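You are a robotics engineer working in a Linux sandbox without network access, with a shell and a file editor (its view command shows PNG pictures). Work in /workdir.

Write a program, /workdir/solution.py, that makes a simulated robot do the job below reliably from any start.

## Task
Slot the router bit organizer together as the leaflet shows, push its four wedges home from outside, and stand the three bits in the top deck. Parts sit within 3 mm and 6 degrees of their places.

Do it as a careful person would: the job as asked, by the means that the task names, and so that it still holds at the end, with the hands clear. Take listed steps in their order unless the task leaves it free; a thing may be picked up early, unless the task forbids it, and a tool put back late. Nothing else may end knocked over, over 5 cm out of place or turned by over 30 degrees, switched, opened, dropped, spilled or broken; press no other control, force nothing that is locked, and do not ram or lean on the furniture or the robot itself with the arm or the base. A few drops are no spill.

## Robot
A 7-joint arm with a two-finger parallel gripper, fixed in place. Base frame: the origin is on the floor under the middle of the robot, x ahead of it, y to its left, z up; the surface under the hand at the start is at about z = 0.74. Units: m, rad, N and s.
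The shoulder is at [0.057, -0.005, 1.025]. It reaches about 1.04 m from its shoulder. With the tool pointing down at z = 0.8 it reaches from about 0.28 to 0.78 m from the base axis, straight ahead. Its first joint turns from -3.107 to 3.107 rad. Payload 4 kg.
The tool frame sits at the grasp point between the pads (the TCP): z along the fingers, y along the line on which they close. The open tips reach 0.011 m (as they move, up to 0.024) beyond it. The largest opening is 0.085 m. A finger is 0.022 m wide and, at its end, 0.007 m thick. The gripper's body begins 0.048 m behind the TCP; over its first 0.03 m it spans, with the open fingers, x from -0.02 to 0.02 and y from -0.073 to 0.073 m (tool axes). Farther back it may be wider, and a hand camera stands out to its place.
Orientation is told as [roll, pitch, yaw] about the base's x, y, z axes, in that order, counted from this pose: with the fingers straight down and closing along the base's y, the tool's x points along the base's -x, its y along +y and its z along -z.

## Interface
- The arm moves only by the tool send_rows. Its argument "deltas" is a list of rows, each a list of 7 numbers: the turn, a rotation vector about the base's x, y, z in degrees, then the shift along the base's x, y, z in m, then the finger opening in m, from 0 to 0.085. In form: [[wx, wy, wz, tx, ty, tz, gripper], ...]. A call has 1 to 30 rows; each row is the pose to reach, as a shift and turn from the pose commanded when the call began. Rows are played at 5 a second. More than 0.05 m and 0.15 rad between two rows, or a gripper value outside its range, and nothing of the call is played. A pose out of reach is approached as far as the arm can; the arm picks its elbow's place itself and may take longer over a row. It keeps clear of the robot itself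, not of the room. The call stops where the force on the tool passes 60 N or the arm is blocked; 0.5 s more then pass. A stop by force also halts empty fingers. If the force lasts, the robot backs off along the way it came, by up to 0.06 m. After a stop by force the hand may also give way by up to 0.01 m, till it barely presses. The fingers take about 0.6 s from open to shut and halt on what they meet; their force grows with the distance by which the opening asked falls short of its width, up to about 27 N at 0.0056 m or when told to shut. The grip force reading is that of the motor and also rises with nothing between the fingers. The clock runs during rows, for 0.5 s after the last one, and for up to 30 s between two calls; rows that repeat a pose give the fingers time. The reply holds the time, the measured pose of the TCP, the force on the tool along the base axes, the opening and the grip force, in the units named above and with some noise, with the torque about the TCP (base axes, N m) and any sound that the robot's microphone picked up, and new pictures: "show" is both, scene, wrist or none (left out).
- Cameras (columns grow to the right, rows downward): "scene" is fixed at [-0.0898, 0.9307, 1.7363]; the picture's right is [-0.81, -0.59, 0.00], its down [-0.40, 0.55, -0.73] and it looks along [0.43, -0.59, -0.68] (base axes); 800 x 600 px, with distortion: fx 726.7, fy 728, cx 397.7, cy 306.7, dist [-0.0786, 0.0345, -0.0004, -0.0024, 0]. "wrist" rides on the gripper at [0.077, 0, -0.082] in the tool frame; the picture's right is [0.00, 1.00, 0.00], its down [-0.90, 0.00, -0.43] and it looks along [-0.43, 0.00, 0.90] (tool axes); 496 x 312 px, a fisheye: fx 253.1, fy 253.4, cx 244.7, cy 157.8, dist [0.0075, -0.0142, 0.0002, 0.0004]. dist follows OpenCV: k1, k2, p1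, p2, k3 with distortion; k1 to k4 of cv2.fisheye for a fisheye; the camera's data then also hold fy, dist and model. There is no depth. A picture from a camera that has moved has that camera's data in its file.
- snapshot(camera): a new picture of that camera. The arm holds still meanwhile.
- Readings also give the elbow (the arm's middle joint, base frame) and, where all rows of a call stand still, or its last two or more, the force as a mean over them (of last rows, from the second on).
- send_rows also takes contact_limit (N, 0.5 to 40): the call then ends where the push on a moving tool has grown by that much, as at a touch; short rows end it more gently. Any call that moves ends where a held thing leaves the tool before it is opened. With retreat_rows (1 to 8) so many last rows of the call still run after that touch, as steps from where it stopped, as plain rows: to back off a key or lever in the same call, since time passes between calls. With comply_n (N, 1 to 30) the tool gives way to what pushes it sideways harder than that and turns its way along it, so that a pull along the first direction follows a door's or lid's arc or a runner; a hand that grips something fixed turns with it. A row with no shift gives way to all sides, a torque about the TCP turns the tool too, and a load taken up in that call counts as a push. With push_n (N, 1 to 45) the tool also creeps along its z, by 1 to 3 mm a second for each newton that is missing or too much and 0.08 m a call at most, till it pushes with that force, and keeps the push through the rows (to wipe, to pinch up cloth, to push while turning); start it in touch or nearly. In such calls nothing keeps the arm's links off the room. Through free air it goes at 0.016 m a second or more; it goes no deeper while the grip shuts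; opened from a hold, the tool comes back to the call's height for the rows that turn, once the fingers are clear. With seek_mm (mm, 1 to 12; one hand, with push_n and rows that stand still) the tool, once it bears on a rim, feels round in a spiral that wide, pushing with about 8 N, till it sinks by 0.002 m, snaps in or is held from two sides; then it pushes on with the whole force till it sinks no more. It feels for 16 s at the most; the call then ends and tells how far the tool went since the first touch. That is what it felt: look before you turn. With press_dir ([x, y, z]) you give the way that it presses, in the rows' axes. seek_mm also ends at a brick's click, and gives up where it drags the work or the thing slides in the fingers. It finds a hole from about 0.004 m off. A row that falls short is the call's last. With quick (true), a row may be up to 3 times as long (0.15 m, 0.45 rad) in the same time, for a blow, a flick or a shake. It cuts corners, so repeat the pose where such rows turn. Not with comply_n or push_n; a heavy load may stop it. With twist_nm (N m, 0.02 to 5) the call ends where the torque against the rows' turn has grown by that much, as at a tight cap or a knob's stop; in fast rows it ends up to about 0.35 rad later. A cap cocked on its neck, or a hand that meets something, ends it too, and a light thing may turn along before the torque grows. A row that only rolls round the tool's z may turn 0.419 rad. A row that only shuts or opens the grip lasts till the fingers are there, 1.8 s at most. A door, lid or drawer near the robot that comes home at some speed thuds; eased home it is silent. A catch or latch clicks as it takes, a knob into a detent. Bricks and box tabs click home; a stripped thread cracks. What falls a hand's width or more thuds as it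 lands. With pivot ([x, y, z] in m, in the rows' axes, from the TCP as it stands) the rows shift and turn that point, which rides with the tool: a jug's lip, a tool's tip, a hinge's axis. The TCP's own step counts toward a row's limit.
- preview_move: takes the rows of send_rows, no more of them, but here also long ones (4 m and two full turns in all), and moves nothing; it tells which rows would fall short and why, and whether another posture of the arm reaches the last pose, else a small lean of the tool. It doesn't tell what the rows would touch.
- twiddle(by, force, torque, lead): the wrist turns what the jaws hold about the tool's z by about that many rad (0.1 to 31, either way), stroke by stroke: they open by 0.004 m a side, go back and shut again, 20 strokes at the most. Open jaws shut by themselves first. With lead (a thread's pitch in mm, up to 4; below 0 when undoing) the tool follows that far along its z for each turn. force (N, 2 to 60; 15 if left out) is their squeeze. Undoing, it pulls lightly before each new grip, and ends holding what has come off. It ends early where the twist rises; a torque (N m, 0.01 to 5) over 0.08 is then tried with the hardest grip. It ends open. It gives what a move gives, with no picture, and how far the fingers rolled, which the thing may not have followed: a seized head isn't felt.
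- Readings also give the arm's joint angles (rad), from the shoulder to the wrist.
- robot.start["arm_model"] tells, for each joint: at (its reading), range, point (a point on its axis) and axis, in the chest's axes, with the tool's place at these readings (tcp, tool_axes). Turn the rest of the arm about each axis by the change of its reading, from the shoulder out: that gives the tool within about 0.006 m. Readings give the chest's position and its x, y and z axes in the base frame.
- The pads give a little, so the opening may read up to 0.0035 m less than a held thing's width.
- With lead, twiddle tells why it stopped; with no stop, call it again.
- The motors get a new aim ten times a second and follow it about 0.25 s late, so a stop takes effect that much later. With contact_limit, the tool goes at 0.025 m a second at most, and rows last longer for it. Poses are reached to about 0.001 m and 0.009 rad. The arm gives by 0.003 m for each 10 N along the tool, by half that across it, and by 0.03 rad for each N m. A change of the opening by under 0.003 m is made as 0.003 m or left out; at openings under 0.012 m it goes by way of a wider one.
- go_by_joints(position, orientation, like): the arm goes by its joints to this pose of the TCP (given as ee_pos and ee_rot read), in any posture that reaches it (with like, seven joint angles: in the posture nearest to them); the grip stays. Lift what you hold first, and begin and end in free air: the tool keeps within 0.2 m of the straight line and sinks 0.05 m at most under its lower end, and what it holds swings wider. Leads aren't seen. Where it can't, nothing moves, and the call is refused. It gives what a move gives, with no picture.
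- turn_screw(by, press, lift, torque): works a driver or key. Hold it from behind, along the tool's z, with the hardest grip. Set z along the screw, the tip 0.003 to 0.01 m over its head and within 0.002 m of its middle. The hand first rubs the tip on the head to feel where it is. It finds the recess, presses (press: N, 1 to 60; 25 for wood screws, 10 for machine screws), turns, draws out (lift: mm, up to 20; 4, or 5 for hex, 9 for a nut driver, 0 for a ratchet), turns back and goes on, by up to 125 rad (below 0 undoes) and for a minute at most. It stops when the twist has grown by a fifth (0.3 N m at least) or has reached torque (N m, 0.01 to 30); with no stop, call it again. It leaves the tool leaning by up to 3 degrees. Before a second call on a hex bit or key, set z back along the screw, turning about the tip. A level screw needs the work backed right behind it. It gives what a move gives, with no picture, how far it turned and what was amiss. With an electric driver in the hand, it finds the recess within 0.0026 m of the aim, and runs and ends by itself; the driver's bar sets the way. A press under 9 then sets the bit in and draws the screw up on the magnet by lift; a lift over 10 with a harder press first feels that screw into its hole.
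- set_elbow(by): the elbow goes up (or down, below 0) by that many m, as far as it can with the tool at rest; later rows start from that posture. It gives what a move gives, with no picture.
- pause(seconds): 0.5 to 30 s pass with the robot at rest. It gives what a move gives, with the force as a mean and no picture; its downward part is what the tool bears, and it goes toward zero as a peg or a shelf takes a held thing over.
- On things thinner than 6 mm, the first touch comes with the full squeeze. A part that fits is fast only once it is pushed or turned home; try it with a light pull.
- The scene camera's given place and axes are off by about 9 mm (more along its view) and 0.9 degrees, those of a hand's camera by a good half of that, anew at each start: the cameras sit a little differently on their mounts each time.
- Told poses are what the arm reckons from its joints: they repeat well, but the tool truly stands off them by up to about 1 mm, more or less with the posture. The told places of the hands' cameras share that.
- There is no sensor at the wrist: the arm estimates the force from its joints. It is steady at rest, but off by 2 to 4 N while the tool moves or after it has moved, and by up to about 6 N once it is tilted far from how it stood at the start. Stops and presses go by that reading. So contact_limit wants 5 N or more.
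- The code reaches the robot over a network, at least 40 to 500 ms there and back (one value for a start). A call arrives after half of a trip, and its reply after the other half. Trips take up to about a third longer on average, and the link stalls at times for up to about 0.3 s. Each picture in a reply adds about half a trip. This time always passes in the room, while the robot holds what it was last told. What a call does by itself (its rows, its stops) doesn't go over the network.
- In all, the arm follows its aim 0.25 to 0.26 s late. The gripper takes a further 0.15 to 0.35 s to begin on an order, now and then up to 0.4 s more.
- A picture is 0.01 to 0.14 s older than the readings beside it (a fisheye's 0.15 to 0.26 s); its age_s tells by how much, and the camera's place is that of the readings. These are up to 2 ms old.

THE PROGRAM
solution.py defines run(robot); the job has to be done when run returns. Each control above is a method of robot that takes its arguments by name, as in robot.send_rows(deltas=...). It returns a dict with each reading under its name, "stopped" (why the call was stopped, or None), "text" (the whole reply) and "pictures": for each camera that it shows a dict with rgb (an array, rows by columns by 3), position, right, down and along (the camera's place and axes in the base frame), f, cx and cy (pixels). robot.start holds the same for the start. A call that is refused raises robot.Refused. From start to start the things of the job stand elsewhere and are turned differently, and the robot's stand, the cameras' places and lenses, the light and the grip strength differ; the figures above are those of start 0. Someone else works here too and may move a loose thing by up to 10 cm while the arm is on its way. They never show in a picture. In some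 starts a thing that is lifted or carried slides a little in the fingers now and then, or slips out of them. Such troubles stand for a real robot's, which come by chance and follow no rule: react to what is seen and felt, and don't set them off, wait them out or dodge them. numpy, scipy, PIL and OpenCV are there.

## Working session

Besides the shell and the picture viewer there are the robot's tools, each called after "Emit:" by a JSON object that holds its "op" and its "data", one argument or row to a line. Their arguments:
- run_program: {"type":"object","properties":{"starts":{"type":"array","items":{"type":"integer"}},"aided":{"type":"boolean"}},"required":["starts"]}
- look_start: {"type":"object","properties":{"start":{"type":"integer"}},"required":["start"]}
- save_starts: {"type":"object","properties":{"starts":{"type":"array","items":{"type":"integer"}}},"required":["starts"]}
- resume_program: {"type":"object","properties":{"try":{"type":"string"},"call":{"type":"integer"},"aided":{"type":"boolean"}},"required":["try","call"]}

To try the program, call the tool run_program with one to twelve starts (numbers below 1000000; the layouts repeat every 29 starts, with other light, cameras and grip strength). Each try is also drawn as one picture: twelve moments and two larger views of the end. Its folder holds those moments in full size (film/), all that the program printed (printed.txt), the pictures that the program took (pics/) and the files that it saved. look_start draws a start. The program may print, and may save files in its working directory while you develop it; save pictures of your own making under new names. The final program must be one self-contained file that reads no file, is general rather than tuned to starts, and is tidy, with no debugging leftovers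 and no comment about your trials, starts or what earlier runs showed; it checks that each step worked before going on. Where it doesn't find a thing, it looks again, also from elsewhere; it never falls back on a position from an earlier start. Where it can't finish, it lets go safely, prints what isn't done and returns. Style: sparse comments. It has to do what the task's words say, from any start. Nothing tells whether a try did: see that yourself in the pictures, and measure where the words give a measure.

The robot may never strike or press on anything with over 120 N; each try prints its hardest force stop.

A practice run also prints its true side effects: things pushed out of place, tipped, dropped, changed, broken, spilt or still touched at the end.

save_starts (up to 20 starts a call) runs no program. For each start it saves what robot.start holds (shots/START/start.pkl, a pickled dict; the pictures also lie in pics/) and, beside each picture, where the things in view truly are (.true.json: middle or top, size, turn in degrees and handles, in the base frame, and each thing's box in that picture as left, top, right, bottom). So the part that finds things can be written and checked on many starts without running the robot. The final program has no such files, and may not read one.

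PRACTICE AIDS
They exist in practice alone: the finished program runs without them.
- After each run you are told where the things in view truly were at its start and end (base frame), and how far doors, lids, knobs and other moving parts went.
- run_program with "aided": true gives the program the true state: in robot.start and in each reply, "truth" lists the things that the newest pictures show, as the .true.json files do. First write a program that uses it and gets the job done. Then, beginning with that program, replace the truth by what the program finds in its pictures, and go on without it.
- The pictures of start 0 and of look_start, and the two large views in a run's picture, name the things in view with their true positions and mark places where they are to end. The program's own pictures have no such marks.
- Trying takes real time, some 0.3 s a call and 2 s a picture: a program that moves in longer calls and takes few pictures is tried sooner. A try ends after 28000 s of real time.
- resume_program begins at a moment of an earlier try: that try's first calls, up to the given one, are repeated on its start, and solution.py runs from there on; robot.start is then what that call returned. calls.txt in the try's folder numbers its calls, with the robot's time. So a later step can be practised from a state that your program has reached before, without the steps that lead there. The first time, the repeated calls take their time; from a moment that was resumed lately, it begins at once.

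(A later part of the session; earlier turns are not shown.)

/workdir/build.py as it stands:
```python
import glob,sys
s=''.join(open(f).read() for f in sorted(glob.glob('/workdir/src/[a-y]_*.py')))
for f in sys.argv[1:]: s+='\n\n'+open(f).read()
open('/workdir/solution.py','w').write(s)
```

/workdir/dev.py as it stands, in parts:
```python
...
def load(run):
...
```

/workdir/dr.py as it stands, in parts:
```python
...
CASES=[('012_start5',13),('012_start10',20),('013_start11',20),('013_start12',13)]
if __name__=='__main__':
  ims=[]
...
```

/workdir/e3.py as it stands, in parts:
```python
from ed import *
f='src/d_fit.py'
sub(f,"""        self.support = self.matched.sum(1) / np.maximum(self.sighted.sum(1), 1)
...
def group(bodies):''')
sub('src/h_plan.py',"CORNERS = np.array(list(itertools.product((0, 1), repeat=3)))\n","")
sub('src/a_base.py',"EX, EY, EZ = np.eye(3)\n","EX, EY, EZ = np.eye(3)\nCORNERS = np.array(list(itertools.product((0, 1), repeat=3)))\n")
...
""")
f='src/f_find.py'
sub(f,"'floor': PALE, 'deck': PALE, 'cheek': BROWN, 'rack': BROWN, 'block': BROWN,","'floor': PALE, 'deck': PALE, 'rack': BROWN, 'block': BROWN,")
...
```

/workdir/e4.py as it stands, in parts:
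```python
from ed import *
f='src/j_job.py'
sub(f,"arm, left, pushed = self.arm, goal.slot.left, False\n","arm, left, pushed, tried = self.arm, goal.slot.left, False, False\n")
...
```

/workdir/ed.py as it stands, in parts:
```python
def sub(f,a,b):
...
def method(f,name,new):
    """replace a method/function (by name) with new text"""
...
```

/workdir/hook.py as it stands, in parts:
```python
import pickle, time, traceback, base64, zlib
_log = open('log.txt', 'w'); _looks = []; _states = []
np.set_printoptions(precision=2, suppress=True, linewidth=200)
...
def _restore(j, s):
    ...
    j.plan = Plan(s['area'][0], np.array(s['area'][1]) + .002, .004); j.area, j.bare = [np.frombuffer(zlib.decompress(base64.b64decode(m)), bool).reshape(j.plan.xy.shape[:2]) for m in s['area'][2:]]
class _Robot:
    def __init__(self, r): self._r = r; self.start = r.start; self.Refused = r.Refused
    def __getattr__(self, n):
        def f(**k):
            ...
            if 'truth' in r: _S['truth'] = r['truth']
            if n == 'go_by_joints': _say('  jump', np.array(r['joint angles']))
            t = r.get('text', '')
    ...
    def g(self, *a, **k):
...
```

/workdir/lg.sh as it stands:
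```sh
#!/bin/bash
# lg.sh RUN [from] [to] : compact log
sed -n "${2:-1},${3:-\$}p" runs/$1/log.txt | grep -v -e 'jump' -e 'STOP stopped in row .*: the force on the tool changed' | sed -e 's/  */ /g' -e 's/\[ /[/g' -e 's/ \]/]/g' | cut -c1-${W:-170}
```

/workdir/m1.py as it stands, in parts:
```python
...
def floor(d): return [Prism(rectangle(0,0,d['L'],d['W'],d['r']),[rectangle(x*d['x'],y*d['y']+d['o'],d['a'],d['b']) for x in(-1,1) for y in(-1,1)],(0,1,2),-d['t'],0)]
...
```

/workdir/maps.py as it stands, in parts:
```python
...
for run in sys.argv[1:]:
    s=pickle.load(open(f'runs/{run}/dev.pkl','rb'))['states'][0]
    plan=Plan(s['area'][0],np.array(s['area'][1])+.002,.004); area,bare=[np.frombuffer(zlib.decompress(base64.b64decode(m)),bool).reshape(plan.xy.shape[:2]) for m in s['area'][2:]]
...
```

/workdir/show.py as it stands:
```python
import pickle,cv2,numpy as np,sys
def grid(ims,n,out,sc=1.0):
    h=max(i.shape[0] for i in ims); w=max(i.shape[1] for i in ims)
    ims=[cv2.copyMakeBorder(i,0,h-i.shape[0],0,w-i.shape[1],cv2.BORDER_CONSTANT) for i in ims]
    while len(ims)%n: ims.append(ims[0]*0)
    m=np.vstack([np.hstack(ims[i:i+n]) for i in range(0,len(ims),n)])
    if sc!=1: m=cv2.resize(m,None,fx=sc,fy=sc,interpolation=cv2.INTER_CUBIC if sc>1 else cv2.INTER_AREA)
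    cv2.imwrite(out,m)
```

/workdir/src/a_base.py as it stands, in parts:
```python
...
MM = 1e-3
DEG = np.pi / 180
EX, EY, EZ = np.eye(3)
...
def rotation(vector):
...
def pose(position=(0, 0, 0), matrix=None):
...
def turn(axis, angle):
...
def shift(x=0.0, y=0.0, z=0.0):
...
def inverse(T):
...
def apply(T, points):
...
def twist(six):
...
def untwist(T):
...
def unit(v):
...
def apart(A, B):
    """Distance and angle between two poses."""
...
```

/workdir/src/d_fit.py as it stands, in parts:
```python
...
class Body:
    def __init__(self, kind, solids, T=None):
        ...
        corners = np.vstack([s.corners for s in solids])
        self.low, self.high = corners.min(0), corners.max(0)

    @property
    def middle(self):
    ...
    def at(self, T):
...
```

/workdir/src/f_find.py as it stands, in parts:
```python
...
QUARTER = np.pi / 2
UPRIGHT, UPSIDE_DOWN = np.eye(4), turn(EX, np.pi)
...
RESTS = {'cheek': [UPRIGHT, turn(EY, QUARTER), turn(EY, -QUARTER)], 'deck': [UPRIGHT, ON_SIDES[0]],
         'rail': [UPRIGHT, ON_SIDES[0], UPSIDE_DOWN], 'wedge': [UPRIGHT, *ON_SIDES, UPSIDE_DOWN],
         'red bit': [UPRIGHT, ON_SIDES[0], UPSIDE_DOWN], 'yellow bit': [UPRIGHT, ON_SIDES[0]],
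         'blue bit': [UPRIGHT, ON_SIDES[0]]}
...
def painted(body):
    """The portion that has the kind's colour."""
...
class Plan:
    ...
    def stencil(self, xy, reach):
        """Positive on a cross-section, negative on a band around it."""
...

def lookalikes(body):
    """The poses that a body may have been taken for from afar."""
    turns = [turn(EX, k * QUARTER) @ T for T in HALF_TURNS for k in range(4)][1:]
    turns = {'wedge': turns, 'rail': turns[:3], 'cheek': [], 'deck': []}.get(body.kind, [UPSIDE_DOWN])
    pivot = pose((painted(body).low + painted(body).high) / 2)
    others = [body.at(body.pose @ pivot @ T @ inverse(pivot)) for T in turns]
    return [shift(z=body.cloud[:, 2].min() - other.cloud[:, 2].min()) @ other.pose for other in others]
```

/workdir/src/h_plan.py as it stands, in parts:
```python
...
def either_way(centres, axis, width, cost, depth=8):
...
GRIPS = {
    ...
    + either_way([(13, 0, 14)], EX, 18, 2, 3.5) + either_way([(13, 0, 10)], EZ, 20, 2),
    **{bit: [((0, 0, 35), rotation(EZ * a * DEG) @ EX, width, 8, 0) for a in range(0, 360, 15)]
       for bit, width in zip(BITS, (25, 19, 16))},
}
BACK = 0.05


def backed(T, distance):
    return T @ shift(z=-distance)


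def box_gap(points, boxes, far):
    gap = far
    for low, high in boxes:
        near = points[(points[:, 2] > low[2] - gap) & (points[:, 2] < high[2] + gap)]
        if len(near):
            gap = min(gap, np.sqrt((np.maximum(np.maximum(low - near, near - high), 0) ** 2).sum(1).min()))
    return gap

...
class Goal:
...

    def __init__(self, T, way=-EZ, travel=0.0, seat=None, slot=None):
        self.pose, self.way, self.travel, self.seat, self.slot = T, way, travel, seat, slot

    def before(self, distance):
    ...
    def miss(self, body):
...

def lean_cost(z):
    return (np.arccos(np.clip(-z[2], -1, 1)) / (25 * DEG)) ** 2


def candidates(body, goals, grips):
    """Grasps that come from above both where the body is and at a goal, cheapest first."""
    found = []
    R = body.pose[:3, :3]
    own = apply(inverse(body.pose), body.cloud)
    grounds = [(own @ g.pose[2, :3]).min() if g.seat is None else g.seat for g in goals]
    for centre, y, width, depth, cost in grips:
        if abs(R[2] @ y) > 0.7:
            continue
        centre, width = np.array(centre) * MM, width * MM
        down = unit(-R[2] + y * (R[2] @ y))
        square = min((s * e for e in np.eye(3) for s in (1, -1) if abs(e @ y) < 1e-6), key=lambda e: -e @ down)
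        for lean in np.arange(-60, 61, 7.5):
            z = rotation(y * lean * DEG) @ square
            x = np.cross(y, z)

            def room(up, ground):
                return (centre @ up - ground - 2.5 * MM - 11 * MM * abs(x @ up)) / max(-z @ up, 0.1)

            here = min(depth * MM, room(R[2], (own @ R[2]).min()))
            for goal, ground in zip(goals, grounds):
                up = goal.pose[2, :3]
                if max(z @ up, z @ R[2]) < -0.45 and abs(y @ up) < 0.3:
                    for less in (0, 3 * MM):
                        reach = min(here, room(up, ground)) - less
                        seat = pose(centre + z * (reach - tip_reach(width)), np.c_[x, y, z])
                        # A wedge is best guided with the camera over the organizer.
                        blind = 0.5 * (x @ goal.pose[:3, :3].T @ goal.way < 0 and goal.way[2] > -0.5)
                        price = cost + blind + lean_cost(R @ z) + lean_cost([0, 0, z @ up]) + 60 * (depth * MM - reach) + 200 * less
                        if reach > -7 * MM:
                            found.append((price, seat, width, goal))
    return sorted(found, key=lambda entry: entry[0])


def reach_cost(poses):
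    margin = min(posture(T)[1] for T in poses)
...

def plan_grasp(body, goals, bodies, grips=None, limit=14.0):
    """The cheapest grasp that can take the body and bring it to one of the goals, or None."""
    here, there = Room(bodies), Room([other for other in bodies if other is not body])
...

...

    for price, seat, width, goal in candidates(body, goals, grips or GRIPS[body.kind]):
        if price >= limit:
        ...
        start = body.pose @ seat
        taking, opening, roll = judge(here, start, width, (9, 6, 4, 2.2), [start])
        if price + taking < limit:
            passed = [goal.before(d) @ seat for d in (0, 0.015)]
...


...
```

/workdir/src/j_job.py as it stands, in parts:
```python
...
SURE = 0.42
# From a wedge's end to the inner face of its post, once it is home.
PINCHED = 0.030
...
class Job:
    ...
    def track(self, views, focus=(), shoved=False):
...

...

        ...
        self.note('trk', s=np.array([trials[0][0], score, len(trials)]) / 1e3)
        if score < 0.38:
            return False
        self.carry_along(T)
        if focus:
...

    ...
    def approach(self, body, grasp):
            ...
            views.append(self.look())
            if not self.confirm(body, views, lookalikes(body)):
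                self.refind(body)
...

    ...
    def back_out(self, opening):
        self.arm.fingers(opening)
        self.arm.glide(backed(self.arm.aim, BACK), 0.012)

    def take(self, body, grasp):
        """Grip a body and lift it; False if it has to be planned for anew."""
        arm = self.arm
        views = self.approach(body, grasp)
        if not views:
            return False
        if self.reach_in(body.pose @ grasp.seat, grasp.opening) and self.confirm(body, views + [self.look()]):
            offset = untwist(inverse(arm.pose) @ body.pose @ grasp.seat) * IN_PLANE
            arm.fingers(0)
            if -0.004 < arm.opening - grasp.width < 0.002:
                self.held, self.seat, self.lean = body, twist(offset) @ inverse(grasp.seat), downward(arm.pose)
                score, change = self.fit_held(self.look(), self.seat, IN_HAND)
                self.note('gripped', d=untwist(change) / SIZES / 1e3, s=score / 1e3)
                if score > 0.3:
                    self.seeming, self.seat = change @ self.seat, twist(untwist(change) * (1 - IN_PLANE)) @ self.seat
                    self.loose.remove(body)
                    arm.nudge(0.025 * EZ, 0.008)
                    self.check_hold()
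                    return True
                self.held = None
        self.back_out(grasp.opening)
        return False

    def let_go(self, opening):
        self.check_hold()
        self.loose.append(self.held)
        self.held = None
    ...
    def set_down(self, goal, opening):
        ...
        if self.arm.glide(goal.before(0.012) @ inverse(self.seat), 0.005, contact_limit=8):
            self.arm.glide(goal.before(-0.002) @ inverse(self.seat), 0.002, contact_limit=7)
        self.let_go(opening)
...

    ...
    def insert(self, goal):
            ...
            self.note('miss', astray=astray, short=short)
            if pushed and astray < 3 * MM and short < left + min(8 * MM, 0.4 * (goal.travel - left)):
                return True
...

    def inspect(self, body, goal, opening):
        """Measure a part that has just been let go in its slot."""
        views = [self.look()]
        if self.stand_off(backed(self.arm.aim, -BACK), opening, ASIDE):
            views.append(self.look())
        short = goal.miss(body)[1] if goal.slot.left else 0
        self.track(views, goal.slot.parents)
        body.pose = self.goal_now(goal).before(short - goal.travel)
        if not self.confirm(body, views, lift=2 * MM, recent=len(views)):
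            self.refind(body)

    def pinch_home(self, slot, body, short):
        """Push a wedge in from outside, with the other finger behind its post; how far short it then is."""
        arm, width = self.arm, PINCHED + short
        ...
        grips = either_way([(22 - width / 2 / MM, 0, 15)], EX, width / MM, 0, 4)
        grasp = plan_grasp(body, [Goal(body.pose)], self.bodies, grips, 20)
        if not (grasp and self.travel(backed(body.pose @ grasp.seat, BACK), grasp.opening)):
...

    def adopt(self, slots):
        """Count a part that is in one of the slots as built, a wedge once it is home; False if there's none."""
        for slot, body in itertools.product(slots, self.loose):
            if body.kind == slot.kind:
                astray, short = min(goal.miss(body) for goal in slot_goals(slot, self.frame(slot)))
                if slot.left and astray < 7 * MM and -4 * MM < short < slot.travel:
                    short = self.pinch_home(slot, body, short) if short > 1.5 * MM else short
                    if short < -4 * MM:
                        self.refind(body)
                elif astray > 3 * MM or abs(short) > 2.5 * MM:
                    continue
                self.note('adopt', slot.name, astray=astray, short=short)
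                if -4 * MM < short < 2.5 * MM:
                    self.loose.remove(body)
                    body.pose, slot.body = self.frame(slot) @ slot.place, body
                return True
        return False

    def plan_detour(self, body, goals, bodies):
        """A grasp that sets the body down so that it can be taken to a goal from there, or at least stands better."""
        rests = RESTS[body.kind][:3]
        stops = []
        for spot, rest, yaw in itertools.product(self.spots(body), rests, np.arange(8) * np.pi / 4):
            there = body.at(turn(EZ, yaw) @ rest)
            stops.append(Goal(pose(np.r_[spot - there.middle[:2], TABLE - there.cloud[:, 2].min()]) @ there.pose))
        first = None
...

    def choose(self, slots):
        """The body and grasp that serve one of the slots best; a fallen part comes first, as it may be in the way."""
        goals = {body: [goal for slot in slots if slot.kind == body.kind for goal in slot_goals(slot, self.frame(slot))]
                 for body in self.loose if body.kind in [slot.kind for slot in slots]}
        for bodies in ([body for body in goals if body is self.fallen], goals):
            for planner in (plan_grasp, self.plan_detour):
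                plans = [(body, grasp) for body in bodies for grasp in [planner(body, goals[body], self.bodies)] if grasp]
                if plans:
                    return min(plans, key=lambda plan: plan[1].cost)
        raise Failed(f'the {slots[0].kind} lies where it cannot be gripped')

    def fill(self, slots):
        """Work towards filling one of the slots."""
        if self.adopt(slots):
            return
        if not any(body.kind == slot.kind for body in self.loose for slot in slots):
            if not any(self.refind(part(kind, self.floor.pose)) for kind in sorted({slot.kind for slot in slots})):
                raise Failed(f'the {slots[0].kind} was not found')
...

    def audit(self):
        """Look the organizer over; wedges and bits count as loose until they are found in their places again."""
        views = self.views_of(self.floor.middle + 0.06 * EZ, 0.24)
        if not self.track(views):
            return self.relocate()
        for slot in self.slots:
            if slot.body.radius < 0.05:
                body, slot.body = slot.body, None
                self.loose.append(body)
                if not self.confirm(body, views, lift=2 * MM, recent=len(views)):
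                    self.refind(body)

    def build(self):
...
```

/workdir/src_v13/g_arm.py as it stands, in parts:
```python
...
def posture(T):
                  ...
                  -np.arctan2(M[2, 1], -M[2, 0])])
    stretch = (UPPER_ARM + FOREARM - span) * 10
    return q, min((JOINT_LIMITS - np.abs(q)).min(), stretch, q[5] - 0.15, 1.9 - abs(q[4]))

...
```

```bash
cd /workdir && cat runs/01[34]*/log.txt | grep ' take ' | grep -v aside | awk '{for(i=1;i<=NF;i++) if($i=="cost") print $5, int($(i+1)), $(i+3)}' | awk '$2>=2' | sort | uniq -c | tr -s ' ' | tr '\n' ';'; echo; ./lg.sh 014_start17 | awk '$3>="p145" && $3<="p162" && length($3)==4' | grep -v -e ' conf ' -e FILL -e trk -e track | sed 's/ F \[.*//' | cut -d' ' -f3- | cut -c1-160 | head -24; cat ed.py
```

```text
 1 blue 7 36; 1 blue 7 45; 1 blue 7 46; 3 blue 8 40; 1 blue 9 39; 3 cheek 11 30; 8 cheek 11 31; 1 cheek 11 32; 1 cheek 11 39; 1 rail 4 22; 1 red 7 53; 1 red 8 47; 1 wedge 2 6; 1 wedge 2 8; 2 yellow 2 24; 1 yellow 7 39; 5 yellow 7 45; 1 yellow 7 47; 1 yellow 8 39; 1 yellow 8 47; 1 yellow 9 42;
p145 inhand d [-0.02 -0. 0.14 0. 0.01 0.] s [0.74 0.74]
p145 miss astray 0.46 short 31.78
p145 push short 28.88 off [0.1 0.68 28.88] rot [-0.15 -0. -0.07]
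p145 push short 1.79 off [0.15 -0.08 1.79] rot [-0.18 -0.18 -0.1]
p146 inhand d [-0.27 0. 0.38 0. -0.2 0.] s [0.62 0.62]
p146 miss astray 0.39 short 1.77
p148 confirm True [0.23 -0.67 -0.46] z 807.2
p148 adopt red bit astray 0.71 short -0.47
p148 take yellow bit [810. 363. 766.] cost 2.5 lean 24 open 37/31 seat [-8. -4.6 57.2] -> yellow bit
p149 confirm True [-1.02 2.23 -0.09] z 740.6
p150 confirm True [-0.51 0.01 0.11] z 740.7
p151 confirm True [-0.15 -0.15 0.2] z 740.9
p152 gripped d [-0.69 0.49 1.34 -0.09 -0.18 -0.01] s 0.68
p152 took True opening 18.9
p152 STOP stopped in row 15: the held thing left the tool; the commanded pose is now the measured on
p152 TEXT heard: thud
p152 SLIPPED
p155 refind yellow bit True [470. 537. 748.] [0. 1. -0.07]
p155 take yellow bit [470. 537. 748.] cost 9.7 lean 42 open 37/31 seat [0. 24.8 54.] -> yellow bit
p156 confirm True [-1.68 -2.77 -0.25] z 736.8
p156 TEXT out of reach, approached as far as the arm can: row 3 (row 3: joint 4 at its end (1 is at the shoulder); short by 0.014 m and 0.017 rad)
p156 TEXT out of reach, approached as far as the arm can: row 4 (row 4: joint 4 at its end (1 is at the shoulder); short by 0.017 m and 0.0 rad)
p156 TEXT out of reach, approached as far as the arm can: row 4 (row 4: joint 4 at its end (1 is at the shoulder); short by 0.016 m and 0.0 rad)
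p156 TEXT out of reach, approached as far as the arm can: row 4 (row 4: joint 4 at its end (1 is at the shoulder); short by 0.02 m and 0.0 rad)
def sub(f,a,b):
    f='/workdir/'+f; s=open(f).read(); assert s.count(a)==1,(f,s.count(a),a); open(f,'w').write(s.replace(a,b))
def method(f,name,new):
    """replace a method/function (by name) with new text"""
    import re
    f='/workdir/'+f; L=open(f).read().split('\n')
    i=[k for k,l in enumerate(L) if re.match(r'\s*(def|class) '+name+r'[(:]',l)]; assert len(i)==1,(name,i); i=i[0]
    ind=len(L[i])-len(L[i].lstrip()); j=i+1
    while j<len(L) and (not L[j].strip() or len(L[j])-len(L[j].lstrip())>ind): j+=1
    while not L[j-1].strip(): j-=1
    if new is None:
        while j<len(L) and not L[j].strip(): j+=1
        L[i:j]=[]
    else: L[i:j]=new.strip('\n').split('\n')
    open(f,'w').write('\n'.join(L))
```

```bash
cd /workdir && grep -h -A12 'p156.*confirm' runs/014_start17/log.txt | cut -c1-150 | grep -v TEXT | head -8; grep -h 'TEXT out of reach' runs/01[0-4]*/log.txt | sed 's/.*(row [0-9]*: //; s/short by.*//' | sort | uniq -c; python - <<'EOF'
from dev import *
D=pickle.load(open('runs/014_start17/dev.pkl','rb'))
for i in range(155,161):
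    T=D['looks'][i]['hand']; q,m=posture(T); print(i+1,T[:3,3],q.round(2),round(m,2))
EOF
sed -n '385,400p' runs/014_start17/calls.txt | cut -c1-200 | head -5
```

```text
896 c457 p156   confirm True [-1.68 -2.77 -0.25] z 736.8
902 c460 p156   jump [ 0.52  1.11 -0.04  0.47 -0.62  1.89  1.96]
908 c463 p156   jump [ 0.52  1.11 -0.06  0.46 -0.61  1.89  1.96]
913 c466 p156   jump [ 0.52  1.11 -0.07  0.48 -0.6   1.88  1.97]
918 c469 p156   jump [ 0.52  1.11 -0.07  0.46 -0.6   1.9   1.96]
918 c469 p156   TRAVEL FAILED [0.53 0.5  0.81]
918 c469 p156  took False opening 37.5
918 c469 p156 FILL 28 ['yellow bit']
      4 joint 4 at its end (1 is at the shoulder); 
156 [0.5172 0.4293 0.8528] [ 0.45  1.19  0.    0.69 -0.64  1.62  2.11] 0.42
157 [0.4885 0.4621 0.8726] [ 0.67  1.02  0.    0.82 -0.31  1.44  2.01] 0.59
158 [0.5    0.5194 0.8152] [ 0.73  1.24  0.    0.5  -0.31  1.52  1.95] 0.22
159 [0.4846 0.527  0.77  ] [ 0.76  1.26  0.    0.59 -0.29  1.4   2.  ] 0.31
160 [0.4848 0.5268 0.7703] [ 0.76  1.26  0.    0.59 -0.29  1.4   2.  ] 0.31
161 [0.1    0.5439 0.8053] [ 1.34  0.85  0.    1.41 -0.34  0.98  2.01] 0.83
385 752.3 s send_rows
386 753.8 s send_rows
387 755.7 s send_rows
388 761.8 s send_rows
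389 762.0 s snapshot
```

```bash
cd /workdir && rm -rf src_v14 && cp -r src src_v14 && python - <<'EOF'
from ed import *
sub('src/g_arm.py','''    stretch = (UPPER_ARM + FOREARM - span) * 10
    return q, min((JOINT_LIMITS - np.abs(q)).min(), stretch, q[5] - 0.15, 1.9 - abs(q[4]))''','''    return q, min((JOINT_LIMITS - np.abs(q)).min(), 2 * (bend - 0.47), q[5] - 0.15, 1.9 - abs(q[4]))''')

H='src/h_plan.py'
sub(H,'''    **{bit: [((0, 0, 35), rotation(EZ * a * DEG) @ EX, width, 8, 0) for a in range(0, 360, 15)]
       for bit, width in zip(BITS, (25, 19, 16))},
}
BACK = 0.05
''','''}
BACK = 0.05


def grips_of(body):
    """A bit is taken by its head, unless it stands on it; if it lies, so that a leaning pad's corner meets the head."""
    if body.kind not in BITS:
        return GRIPS[body.kind]
    width = dict(zip(BITS, (25, 19, 16)))[body.kind]
    if abs(body.pose[2, 2]) < 0.7:
        return either_way([(0, 0, 28)], EX, width, 0)
    height, width = (35, width) if body.pose[2, 2] > 0 else (12, 8)
    return [((0, 0, height), rotation(EZ * a * DEG) @ EX, width, 8, 0) for a in range(0, 360, 15)]
''')
sub(H,'''    def __init__(self, T, way=-EZ, travel=0.0, seat=None, slot=None):
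        self.pose, self.way, self.travel, self.seat, self.slot = T, way, travel, seat, slot
''','''    def __init__(self, T, way=-EZ, travel=0.0, seat=None, slot=None):
        self.pose, self.way, self.travel, self.seat, self.slot = T, way, travel, seat, slot
''')
method(H,'candidates','''
def candidates(body, goals, grips):
    """Grasps that come from above both where the body is and at a goal, cheapest first."""
    found = []
    R = body.pose[:3, :3]
    own = apply(inverse(body.pose), body.cloud)
    lowest = (own @ R[2]).min()
    grounds = [(own @ g.pose[2, :3]).min() if g.seat is None else g.seat for g in goals]
    for centre, y, width, depth, cost in grips:
        if abs(R[2] @ y) > 0.7:
            continue
        centre, width, depth = np.array(centre) * MM, width * MM, depth * MM
        down = unit(-R[2] + y * (R[2] @ y))
        square = min((s * e for e in np.eye(3) for s in (1, -1) if abs(e @ y) < 1e-6), key=lambda e: -e @ down)
        for lean in np.arange(-60, 61, 7.5):
            z = rotation(y * lean * DEG) @ square
            x = np.cross(y, z)

            def room(up, ground):
                return min(depth, (centre @ up - ground - 2.5 * MM - 11 * MM * abs(x @ up)) / max(-z @ up, 0.1))

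            for goal, ground in zip(goals, grounds):
                up = goal.pose[2, :3]
                if max(z @ up, z @ R[2]) > -0.45 or abs(y @ up) > 0.3:
                    continue
                # A wedge is best guided with the camera over the organizer.
                blind = 0.5 * (x @ goal.pose[:3, :3].T @ goal.way < 0 and goal.way[2] > -0.5)
                price = cost + blind + lean_cost(z @ R[2]) + lean_cost(z @ up) * (3 if goal.slot else 1)
                for less in (0, 3 * MM):
                    reach = min(room(R[2], lowest), room(up, ground)) - less
                    if reach > -7 * MM:
                        seat = pose(centre + z * (reach - tip_reach(width)), np.c_[x, y, z])
                        found.append((price + 60 * (depth - reach) + 200 * less, seat, width, goal))
    return sorted(found, key=lambda entry: entry[0])
''')
sub(H,'''def lean_cost(z):
    return (np.arccos(np.clip(-z[2], -1, 1)) / (25 * DEG)) ** 2''','''def lean_cost(rise):
    return (np.arccos(np.clip(-rise, -1, 1)) / (25 * DEG)) ** 2''')
sub(H,'''def plan_grasp(body, goals, bodies, grips=None, limit=14.0):
    """The cheapest grasp that can take the body and bring it to one of the goals, or None."""''','''def plan_grasp(body, goals, bodies, limit=25.0, grips=None):
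    """The cheapest grasp that can take the body and bring it to one of the goals, or None."""''')
sub(H,'grips or GRIPS[body.kind]','grips or grips_of(body)')
sub(H,'''        taking, opening, roll = judge(here, start, width, (9, 6, 4, 2.2), [start])
''','''        price += 3 * sum(np.abs(start - missed)[:3].max(0) @ [1, 1, 1, 30] < 0.5 for missed in body.missed)
        taking, opening, roll = judge(here, start, width, (9, 6, 4, 2.2), [start])
''')
sub('src/d_fit.py','''        self.low, self.high = corners.min(0), corners.max(0)
''','''        self.low, self.high = corners.min(0), corners.max(0)
        self.missed = []
''')

F='src/f_find.py'
method(F,'lookalikes','''
def lookalikes(body):
    """The poses that a body may have been taken for from afar."""
    turns = [turn(EX, k * QUARTER) @ T for T in HALF_TURNS for k in range(4)][1:]
    turns = {'wedge': turns, 'rail': turns[:3], 'cheek': [], 'deck': []}.get(body.kind, [UPSIDE_DOWN])
    if body.kind in BITS and abs(body.pose[2, 2]) < 0.7:
        turns += [turn(body.pose[2, :3], angle * DEG) for angle in (-14, -9, -4.5, 4.5, 9, 14)]
    pivot = pose((painted(body).low + painted(body).high) / 2)
    others = [body.at(body.pose @ pivot @ T @ inverse(pivot)) for T in turns]
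    return [shift(z=body.cloud[:, 2].min() - other.cloud[:, 2].min()) @ other.pose for other in others]
''')

J='src/j_job.py'
sub(J,"if score < 0.38:\n            return False\n        self.carry_along","if score < (0.27 if shoved else 0.38):\n            return False\n        self.carry_along")
method(J,'take','''
    def take(self, body, grasp):
        """Grip a body and lift it; False if it has to be planned for anew."""
        arm = self.arm
        views = self.approach(body, grasp)
        if not views:
            return False
        hand = body.pose @ grasp.seat
        if self.reach_in(hand, grasp.opening) and self.confirm(body, views + [self.look()]):
            offset = untwist(inverse(arm.pose) @ body.pose @ grasp.seat) * IN_PLANE
            arm.fingers(0)
            if -0.004 < arm.opening - grasp.width < 0.002:
                self.held, self.seat, self.lean = body, twist(offset) @ inverse(grasp.seat), downward(arm.pose)
                score, change = self.fit_held(self.look(), self.seat, IN_HAND)
                self.note('gripped', d=untwist(change) / SIZES / 1e3, s=score / 1e3)
                if score > 0.3:
                    self.seeming, self.seat = change @ self.seat, twist(untwist(change) * (1 - IN_PLANE)) @ self.seat
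                    self.loose.remove(body)
                    arm.nudge(0.025 * EZ, 0.008)
                    self.check_hold()
                    return True
                self.held = None
        body.missed.append(hand)
        self.back_out(grasp.opening)
        return False
''')
method(J,'spots','''
    def stops(self, body, rests, count):
        """Goals that set the body down on bare bench, in all headings, near it and within easy reach."""
        plan = self.plan
        cloud = np.vstack([other.cloud[::3, :2] for other in self.besides(body)])
        free = self.bare & self.area & (cKDTree(cloud).query(plan.xy, distance_upper_bound=0.005)[0] > 0.005)
        space = (ndimage.distance_transform_edt(free) * plan.cell).astype(np.float32)
        way = (np.linalg.norm(plan.xy - body.middle[:2], axis=-1)
               + 3 * np.maximum(np.abs(np.linalg.norm(plan.xy, axis=-1) - 0.55) - 0.07, 0))
        for rest, yaw in itertools.product(rests, np.arange(8) * np.pi / 4):
            there = body.at(turn(EZ, yaw) @ rest)
            footprint = plan.stencil(there.cloud[:, :2] - there.middle[:2], body.radius) > 0
            clear = cv2.erode(space, footprint.astype(np.uint8))
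            cost = np.where(clear > 0.008, way + 12 * np.maximum(0.045 - clear, 0), np.inf)
            for _ in range(count):
                if cost.min() < np.inf:
                    spot = plan.xy.reshape(-1, 2)[cost.argmin()]
                    cost[np.linalg.norm(plan.xy - spot, axis=-1) < 0.1] = np.inf
                    yield Goal(pose(np.r_[spot - there.middle[:2], TABLE - there.cloud[:, 2].min()]) @ there.pose)
''')
sub(J,"goal.before(-0.002) @","goal.before(-0.0015) @")
sub(J,"if pushed and astray < 3 * MM and short","if pushed and astray < 3 * MM + self.held.radius / 25 and short")
method(J,'inspect','''
    def inspect(self, body, goal, opening):
        """Measure a part that has just been let go in its slot; a wedge is measured as it is pushed home."""
        if goal.slot.left:
            return
        views = [self.look()]
        if self.stand_off(backed(self.arm.aim, -BACK), opening, ASIDE):
            views.append(self.look())
        self.track(views, goal.slot.parents)
        body.pose = self.goal_now(goal).pose
        if not self.confirm(body, views, lift=2 * MM, recent=len(views)):
            self.refind(body)
''')
sub(J,"plan_grasp(body, [Goal(body.pose)], self.bodies, grips, 20)","plan_grasp(body, [Goal(body.pose)], self.bodies, grips=grips)")
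method(J,'adopt','''
    def adopt(self, slots):
        """Count a part that is in one of the slots as built, a wedge once it is home; False if there's none."""
        for slot, body in itertools.product(slots, self.loose):
            if body.kind == slot.kind:
                astray, short = min(goal.miss(body) for goal in slot_goals(slot, self.frame(slot)))
                if self.engaged(slot, body) and slot.left:
                    short = self.pinch_home(slot, body, max(short, 0))
                    if short < -2 * MM:
                        self.refind(body)
                elif astray > 3 * MM or abs(short) > 2 * MM:
                    continue
                self.note('adopt', slot.name, astray=astray, short=short)
                if abs(short) < 2 * MM:
                    self.loose.remove(body)
                    body.pose, slot.body = self.frame(slot) @ slot.place, body
                return True
        return False

    def engaged(self, slot, body):
        """Whether a body is at least part of the way into a slot, going by its middle alone."""
        offset = apply(self.frame(slot) @ slot.place, (body.low + body.high) / 2) - body.middle
        way = self.floor.pose[:3, :3] @ slot.way
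        return np.linalg.norm(np.cross(offset, way)) < 9 * MM and -6 * MM < offset @ way < slot.travel - 2 * MM
''')
method(J,'plan_detour','''
    def plan_detour(self, body, goals, limit, upright=False):
        """A grasp that sets the body down so that it gets to a goal from there, at a cost in all under the limit."""
        best = None
        for stop in self.stops(body, RESTS[body.kind][:1 if upright else 3], 3):
            grasp = plan_grasp(body, [stop], self.bodies, limit - REGRIP - 6 * (stop.pose[2, 2] < 0.5))
            if grasp:
                there = body.at(stop.pose)
                left = limit - REGRIP - grasp.cost
                onward = plan_grasp(there, goals, self.besides(body) + [there], left)
                if onward:
                    grasp.cost += REGRIP + onward.cost
                    best, limit = grasp, grasp.cost - 0.3
        return best
''')
EOF
```

```text
(no output)
```

```bash
cd /workdir && python - <<'EOF'
from ed import *
J='src/j_job.py'
sub(J,'def stops(self, body, rests, count):','def stops(self, body, others, rests):')
sub(J,"for other in self.besides(body)])\n        free","for other in others])\n        free")
sub(J,"for _ in range(count):\n                if cost.min()","for _ in range(3):\n                if cost.min()")
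method(J,'plan_detour','''
    def plan_detour(self, body, goals, others, limit, upright=True):
        """The first grasp of a way to a goal on which the body is stood upright, if need be after being laid down."""
        stops = list(self.stops(body, others, RESTS[body.kind][:1] if upright else RESTS[body.kind][1:3]))
        best = None
        for attempt in range(6 if upright else 16):
            grasp = plan_grasp(body, stops, others + [body], limit - (REGRIP if upright else 4 * REGRIP))
            if not grasp:
                break
            there, left = body.at(grasp.goal.pose), limit - REGRIP - grasp.cost
            if upright:
                onward = plan_grasp(there, goals, others + [there], left)
                stops.remove(grasp.goal)
            else:
                onward = self.plan_detour(there, goals, others, left)
                stops = [stop for stop in stops if apart(stop.pose, there.pose)[1] > 0.1]
            if onward:
                grasp.cost += REGRIP + onward.cost
                best, limit = grasp, grasp.cost - 1
        return best
''')
method(J,'choose','''
    def choose(self, slots):
        """The body and grasp that serve one of the slots best; a fallen part comes first, as it may be in the way."""
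        goals = {body: [goal for slot in slots if slot.kind == body.kind for goal in slot_goals(slot, self.frame(slot))]
                 for body in self.loose if body.kind in [slot.kind for slot in slots]}
        for bodies in ([body for body in goals if body is self.fallen], goals):
            best, limit = None, 45
            for stops, worth in enumerate((0, 5, 13)):
                for body in bodies if limit > worth else []:
                    grasp = (self.plan_detour(body, goals[body], self.besides(body), limit, stops == 1) if stops
                             else plan_grasp(body, goals[body], self.bodies, min(limit, 25)))
                    if grasp:
                        best, limit = (body, grasp), grasp.cost
            if best:
                return best
        raise Failed(f'the {slots[0].kind} lies where it cannot be gripped')
''')
sub(J,"# From a wedge's end","# What setting a part down and taking it again adds to a plan's cost.\nREGRIP = 2.0\n# From a wedge's end")
sub(J,'''            self.arm.glide(backed(self.arm.aim, BACK), 0.012)
            self.refind(body)
''','''            self.arm.glide(backed(self.arm.aim, BACK), 0.012)
            if goal.slot and self.engaged(goal.slot, body):
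                self.loose.append(body)
                self.inspect(body, goal, grasp.release)
            else:
                self.refind(body)
''')
method(J,'audit','''
    def audit(self):
        """Look the organizer over; the bits count as loose until they are found in their places again."""
        views = self.views_of(self.floor.middle + 0.06 * EZ, 0.24)
        if not self.track(views):
            return self.relocate()
        for slot in self.steps[-1]:
            body, slot.body = slot.body, None
            self.loose.append(body)
            if not self.confirm(body, views, lift=2 * MM, recent=len(views)):
                self.refind(body)
''')
EOF
cat res.py; cat > pl.py <<'EOF'
from dev import *
import re
exec(open('hook.py').read().split('class _Robot')[0].replace("open('log.txt', 'w')","None"))
class R: start=dict(ee_rot=[0,0,0],ee_pos=[.5,0,1],force=[0,0,0],opening=.085,stopped=None,**{'joint angles':[0]*7})
def job(run,k):
    j=Job(R()); _restore(j,pickle.load(open(f'runs/{run}/dev.pkl','rb'))['states'][k]); return j
def plan(j,tag=''):
    slots=next(s for s in ([x for x in st if not x.body] for st in j.steps) if s); out=[]
    for leg in range(4):
        t=time.time()
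        try: b,g=j.choose(slots)
        except Failed as e: out.append('FAIL %.0fs'%(time.time()-t)); break
        T=b.pose@g.seat; U=g.goal.pose@g.seat
        out.append('%s c%.1f l%.0f/%.0f o%.0f %s %.0fs'%(b.kind[:4],g.cost,np.arccos(-T[2,2])/DEG,np.arccos(-U[2,2])/DEG,g.opening*1e3,'slot' if g.goal.slot else (g.goal.pose[[0,1,2],[3,3,2]]).round(2),time.time()-t))
        if g.goal.slot: break
        b.pose=g.goal.pose; level_spin(b); j.fallen=b
    print(tag,' | '.join(out),flush=True)
if __name__=='__main__':
    for a in sys.argv[1:]:
        run,k=a.split(':'); plan(job(run,int(k)),a)
EOF
for s in 11 12 15 17 5 10 14; do echo -n "$s: "; grep -A40 -e SLIPPED runs/014_start$s/log.txt | awk '/SLIPPED/{f=1} /FILL/&&f{printf "%s ", $5; f=0}'; echo; done; grep FILL runs/014_start17/log.txt | tail -1
```

```text
import sys,pickle,os
D=pickle.load(open(f'runs/{sys.argv[1]}/dev.pkl','rb')); s=D['states'][int(sys.argv[2])]
open('resume_state.py','w').write('RESUME = '+repr(s)+'\n')
os.system('python build.py resume_state.py hook.py '+' '.join(sys.argv[3:])); print('call',s['calls'])
11: 3 
12: 23 
15: 34 
17: 16 27 41 
5: 21 
10: 
14: 13 16 25 
1365 c672 p222 FILL 41 ['yellow bit']
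```

```bash
cd /workdir && python pl.py 014_start11:3 014_start11:4 014_start12:23 014_start15:22 014_start15:34 014_start17:16 014_start17:27 014_start17:41 014_start5:21 014_start14:13 014_start14:16 014_start14:25 2>&1 | cut -c1-220
```

```text
014_start11:3 chee c14.7 l6/8 o72 [ 0.42 -0.51  0.  ] 3s | chee c10.8 l38/52 o72 [ 0.59 -0.31  1.  ] 0s | chee c0.0 l0/0 o30 slot 0s
014_start11:4 chee c12.8 l30/60 o38 [0.36 0.59 1.  ] 0s | chee c0.0 l0/0 o30 slot 0s
014_start12:23 blue c11.8 l4/8 o34 [0.45 0.45 0.  ] 2s | blue c9.4 l45/45 o34 [0.42 0.45 1.  ] 1s | blue c0.2 l0/0 o34 slot 1s
014_start15:22 blue c11.7 l3/0 o34 [0.5  0.17 0.  ] 2s | blue c9.5 l45/45 o34 [ 0.6  -0.11  1.  ] 1s | blue c0.2 l0/0 o34 slot 1s
014_start15:34 blue c11.6 l1/0 o34 [ 0.64 -0.18  0.  ] 3s | blue c9.4 l45/45 o34 [ 0.62 -0.03  1.  ] 1s | blue c0.2 l0/0 o34 slot 1s
014_start17:16 wedg c13.7 l30/60 o36 [0.08 0.54 1.  ] 2s | wedg c0.6 l0/0 o30 slot 0s
014_start17:27 yell c14.0 l34/60 o37 [0.11 0.52 1.  ] 1s | yell c0.2 l0/0 o37 slot 1s
014_start17:41 FAIL 1s
014_start5:21 yell c0.2 l1/0 o37 slot 1s
014_start14:13 wedg c0.1 l0/0 o30 slot 0s
014_start14:16 wedg c4.3 l8/8 o36 [ 0.62 -0.04  1.  ] 1s | wedg c0.0 l0/0 o30 slot 0s
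014_start14:25 red  c1.9 l16/15 o43 slot 1s
```

```bash
cd /workdir && python - <<'EOF'
from ed import *
sub('src/h_plan.py',"return either_way([(0, 0, 28)], EX, width, 0)","return either_way([(0, 0, 28)], EX, width, 0) + either_way([(0, 0, 44)], EX, width, 4) + either_way([(0, 0, 12)], EX, 8, 3)")
sub('src/j_job.py',"enumerate((0, 5, 13))","enumerate((0, 5, 12))")
EOF
python pl.py 014_start17:41 014_start17:27 | cut -c1-220; python rv.py 014_start17 "[219,220,221]" 3 1.05
```

```text
014_start17:41 FAIL 1s
014_start17:27 yell c14.0 l34/60 o37 [0.11 0.52 1.  ] 1s | yell c0.2 l0/0 o37 slot 1s
```

View /workdir/v/a.jpg

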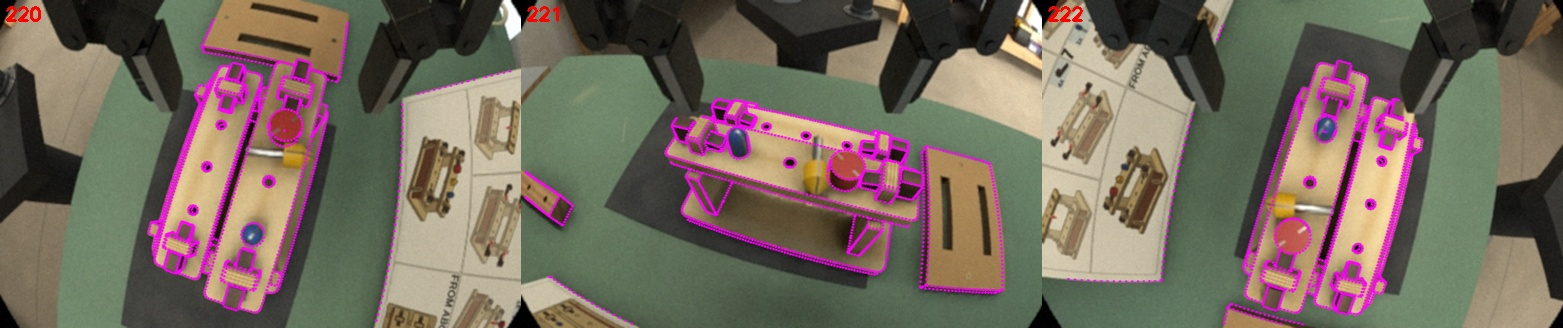

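```bash
cd /workdir && python - <<'EOF'
from ed import *
sub('src/h_plan.py',"return either_way([(0, 0, 28)], EX, width, 0) + either_way([(0, 0, 44)], EX, width, 4) + either_way([(0, 0, 12)], EX, 8, 3)","return either_way([(0, 0, 28)], EX, width, 0) + either_way([(0, 0, 12), (0, 0, 3)], EX, 8, 4)")
EOF
python pl.py 014_start17:41 | cut -c1-220; python build.py hook.py
```

```text
014_start17:41 yell c16.5 l8/8 o12 [0.09 0.56 0.  ] 6s | yell c9.3 l45/45 o37 [0.06 0.56 1.  ] 1s | yell c0.2 l0/0 o37 slot 1s
```

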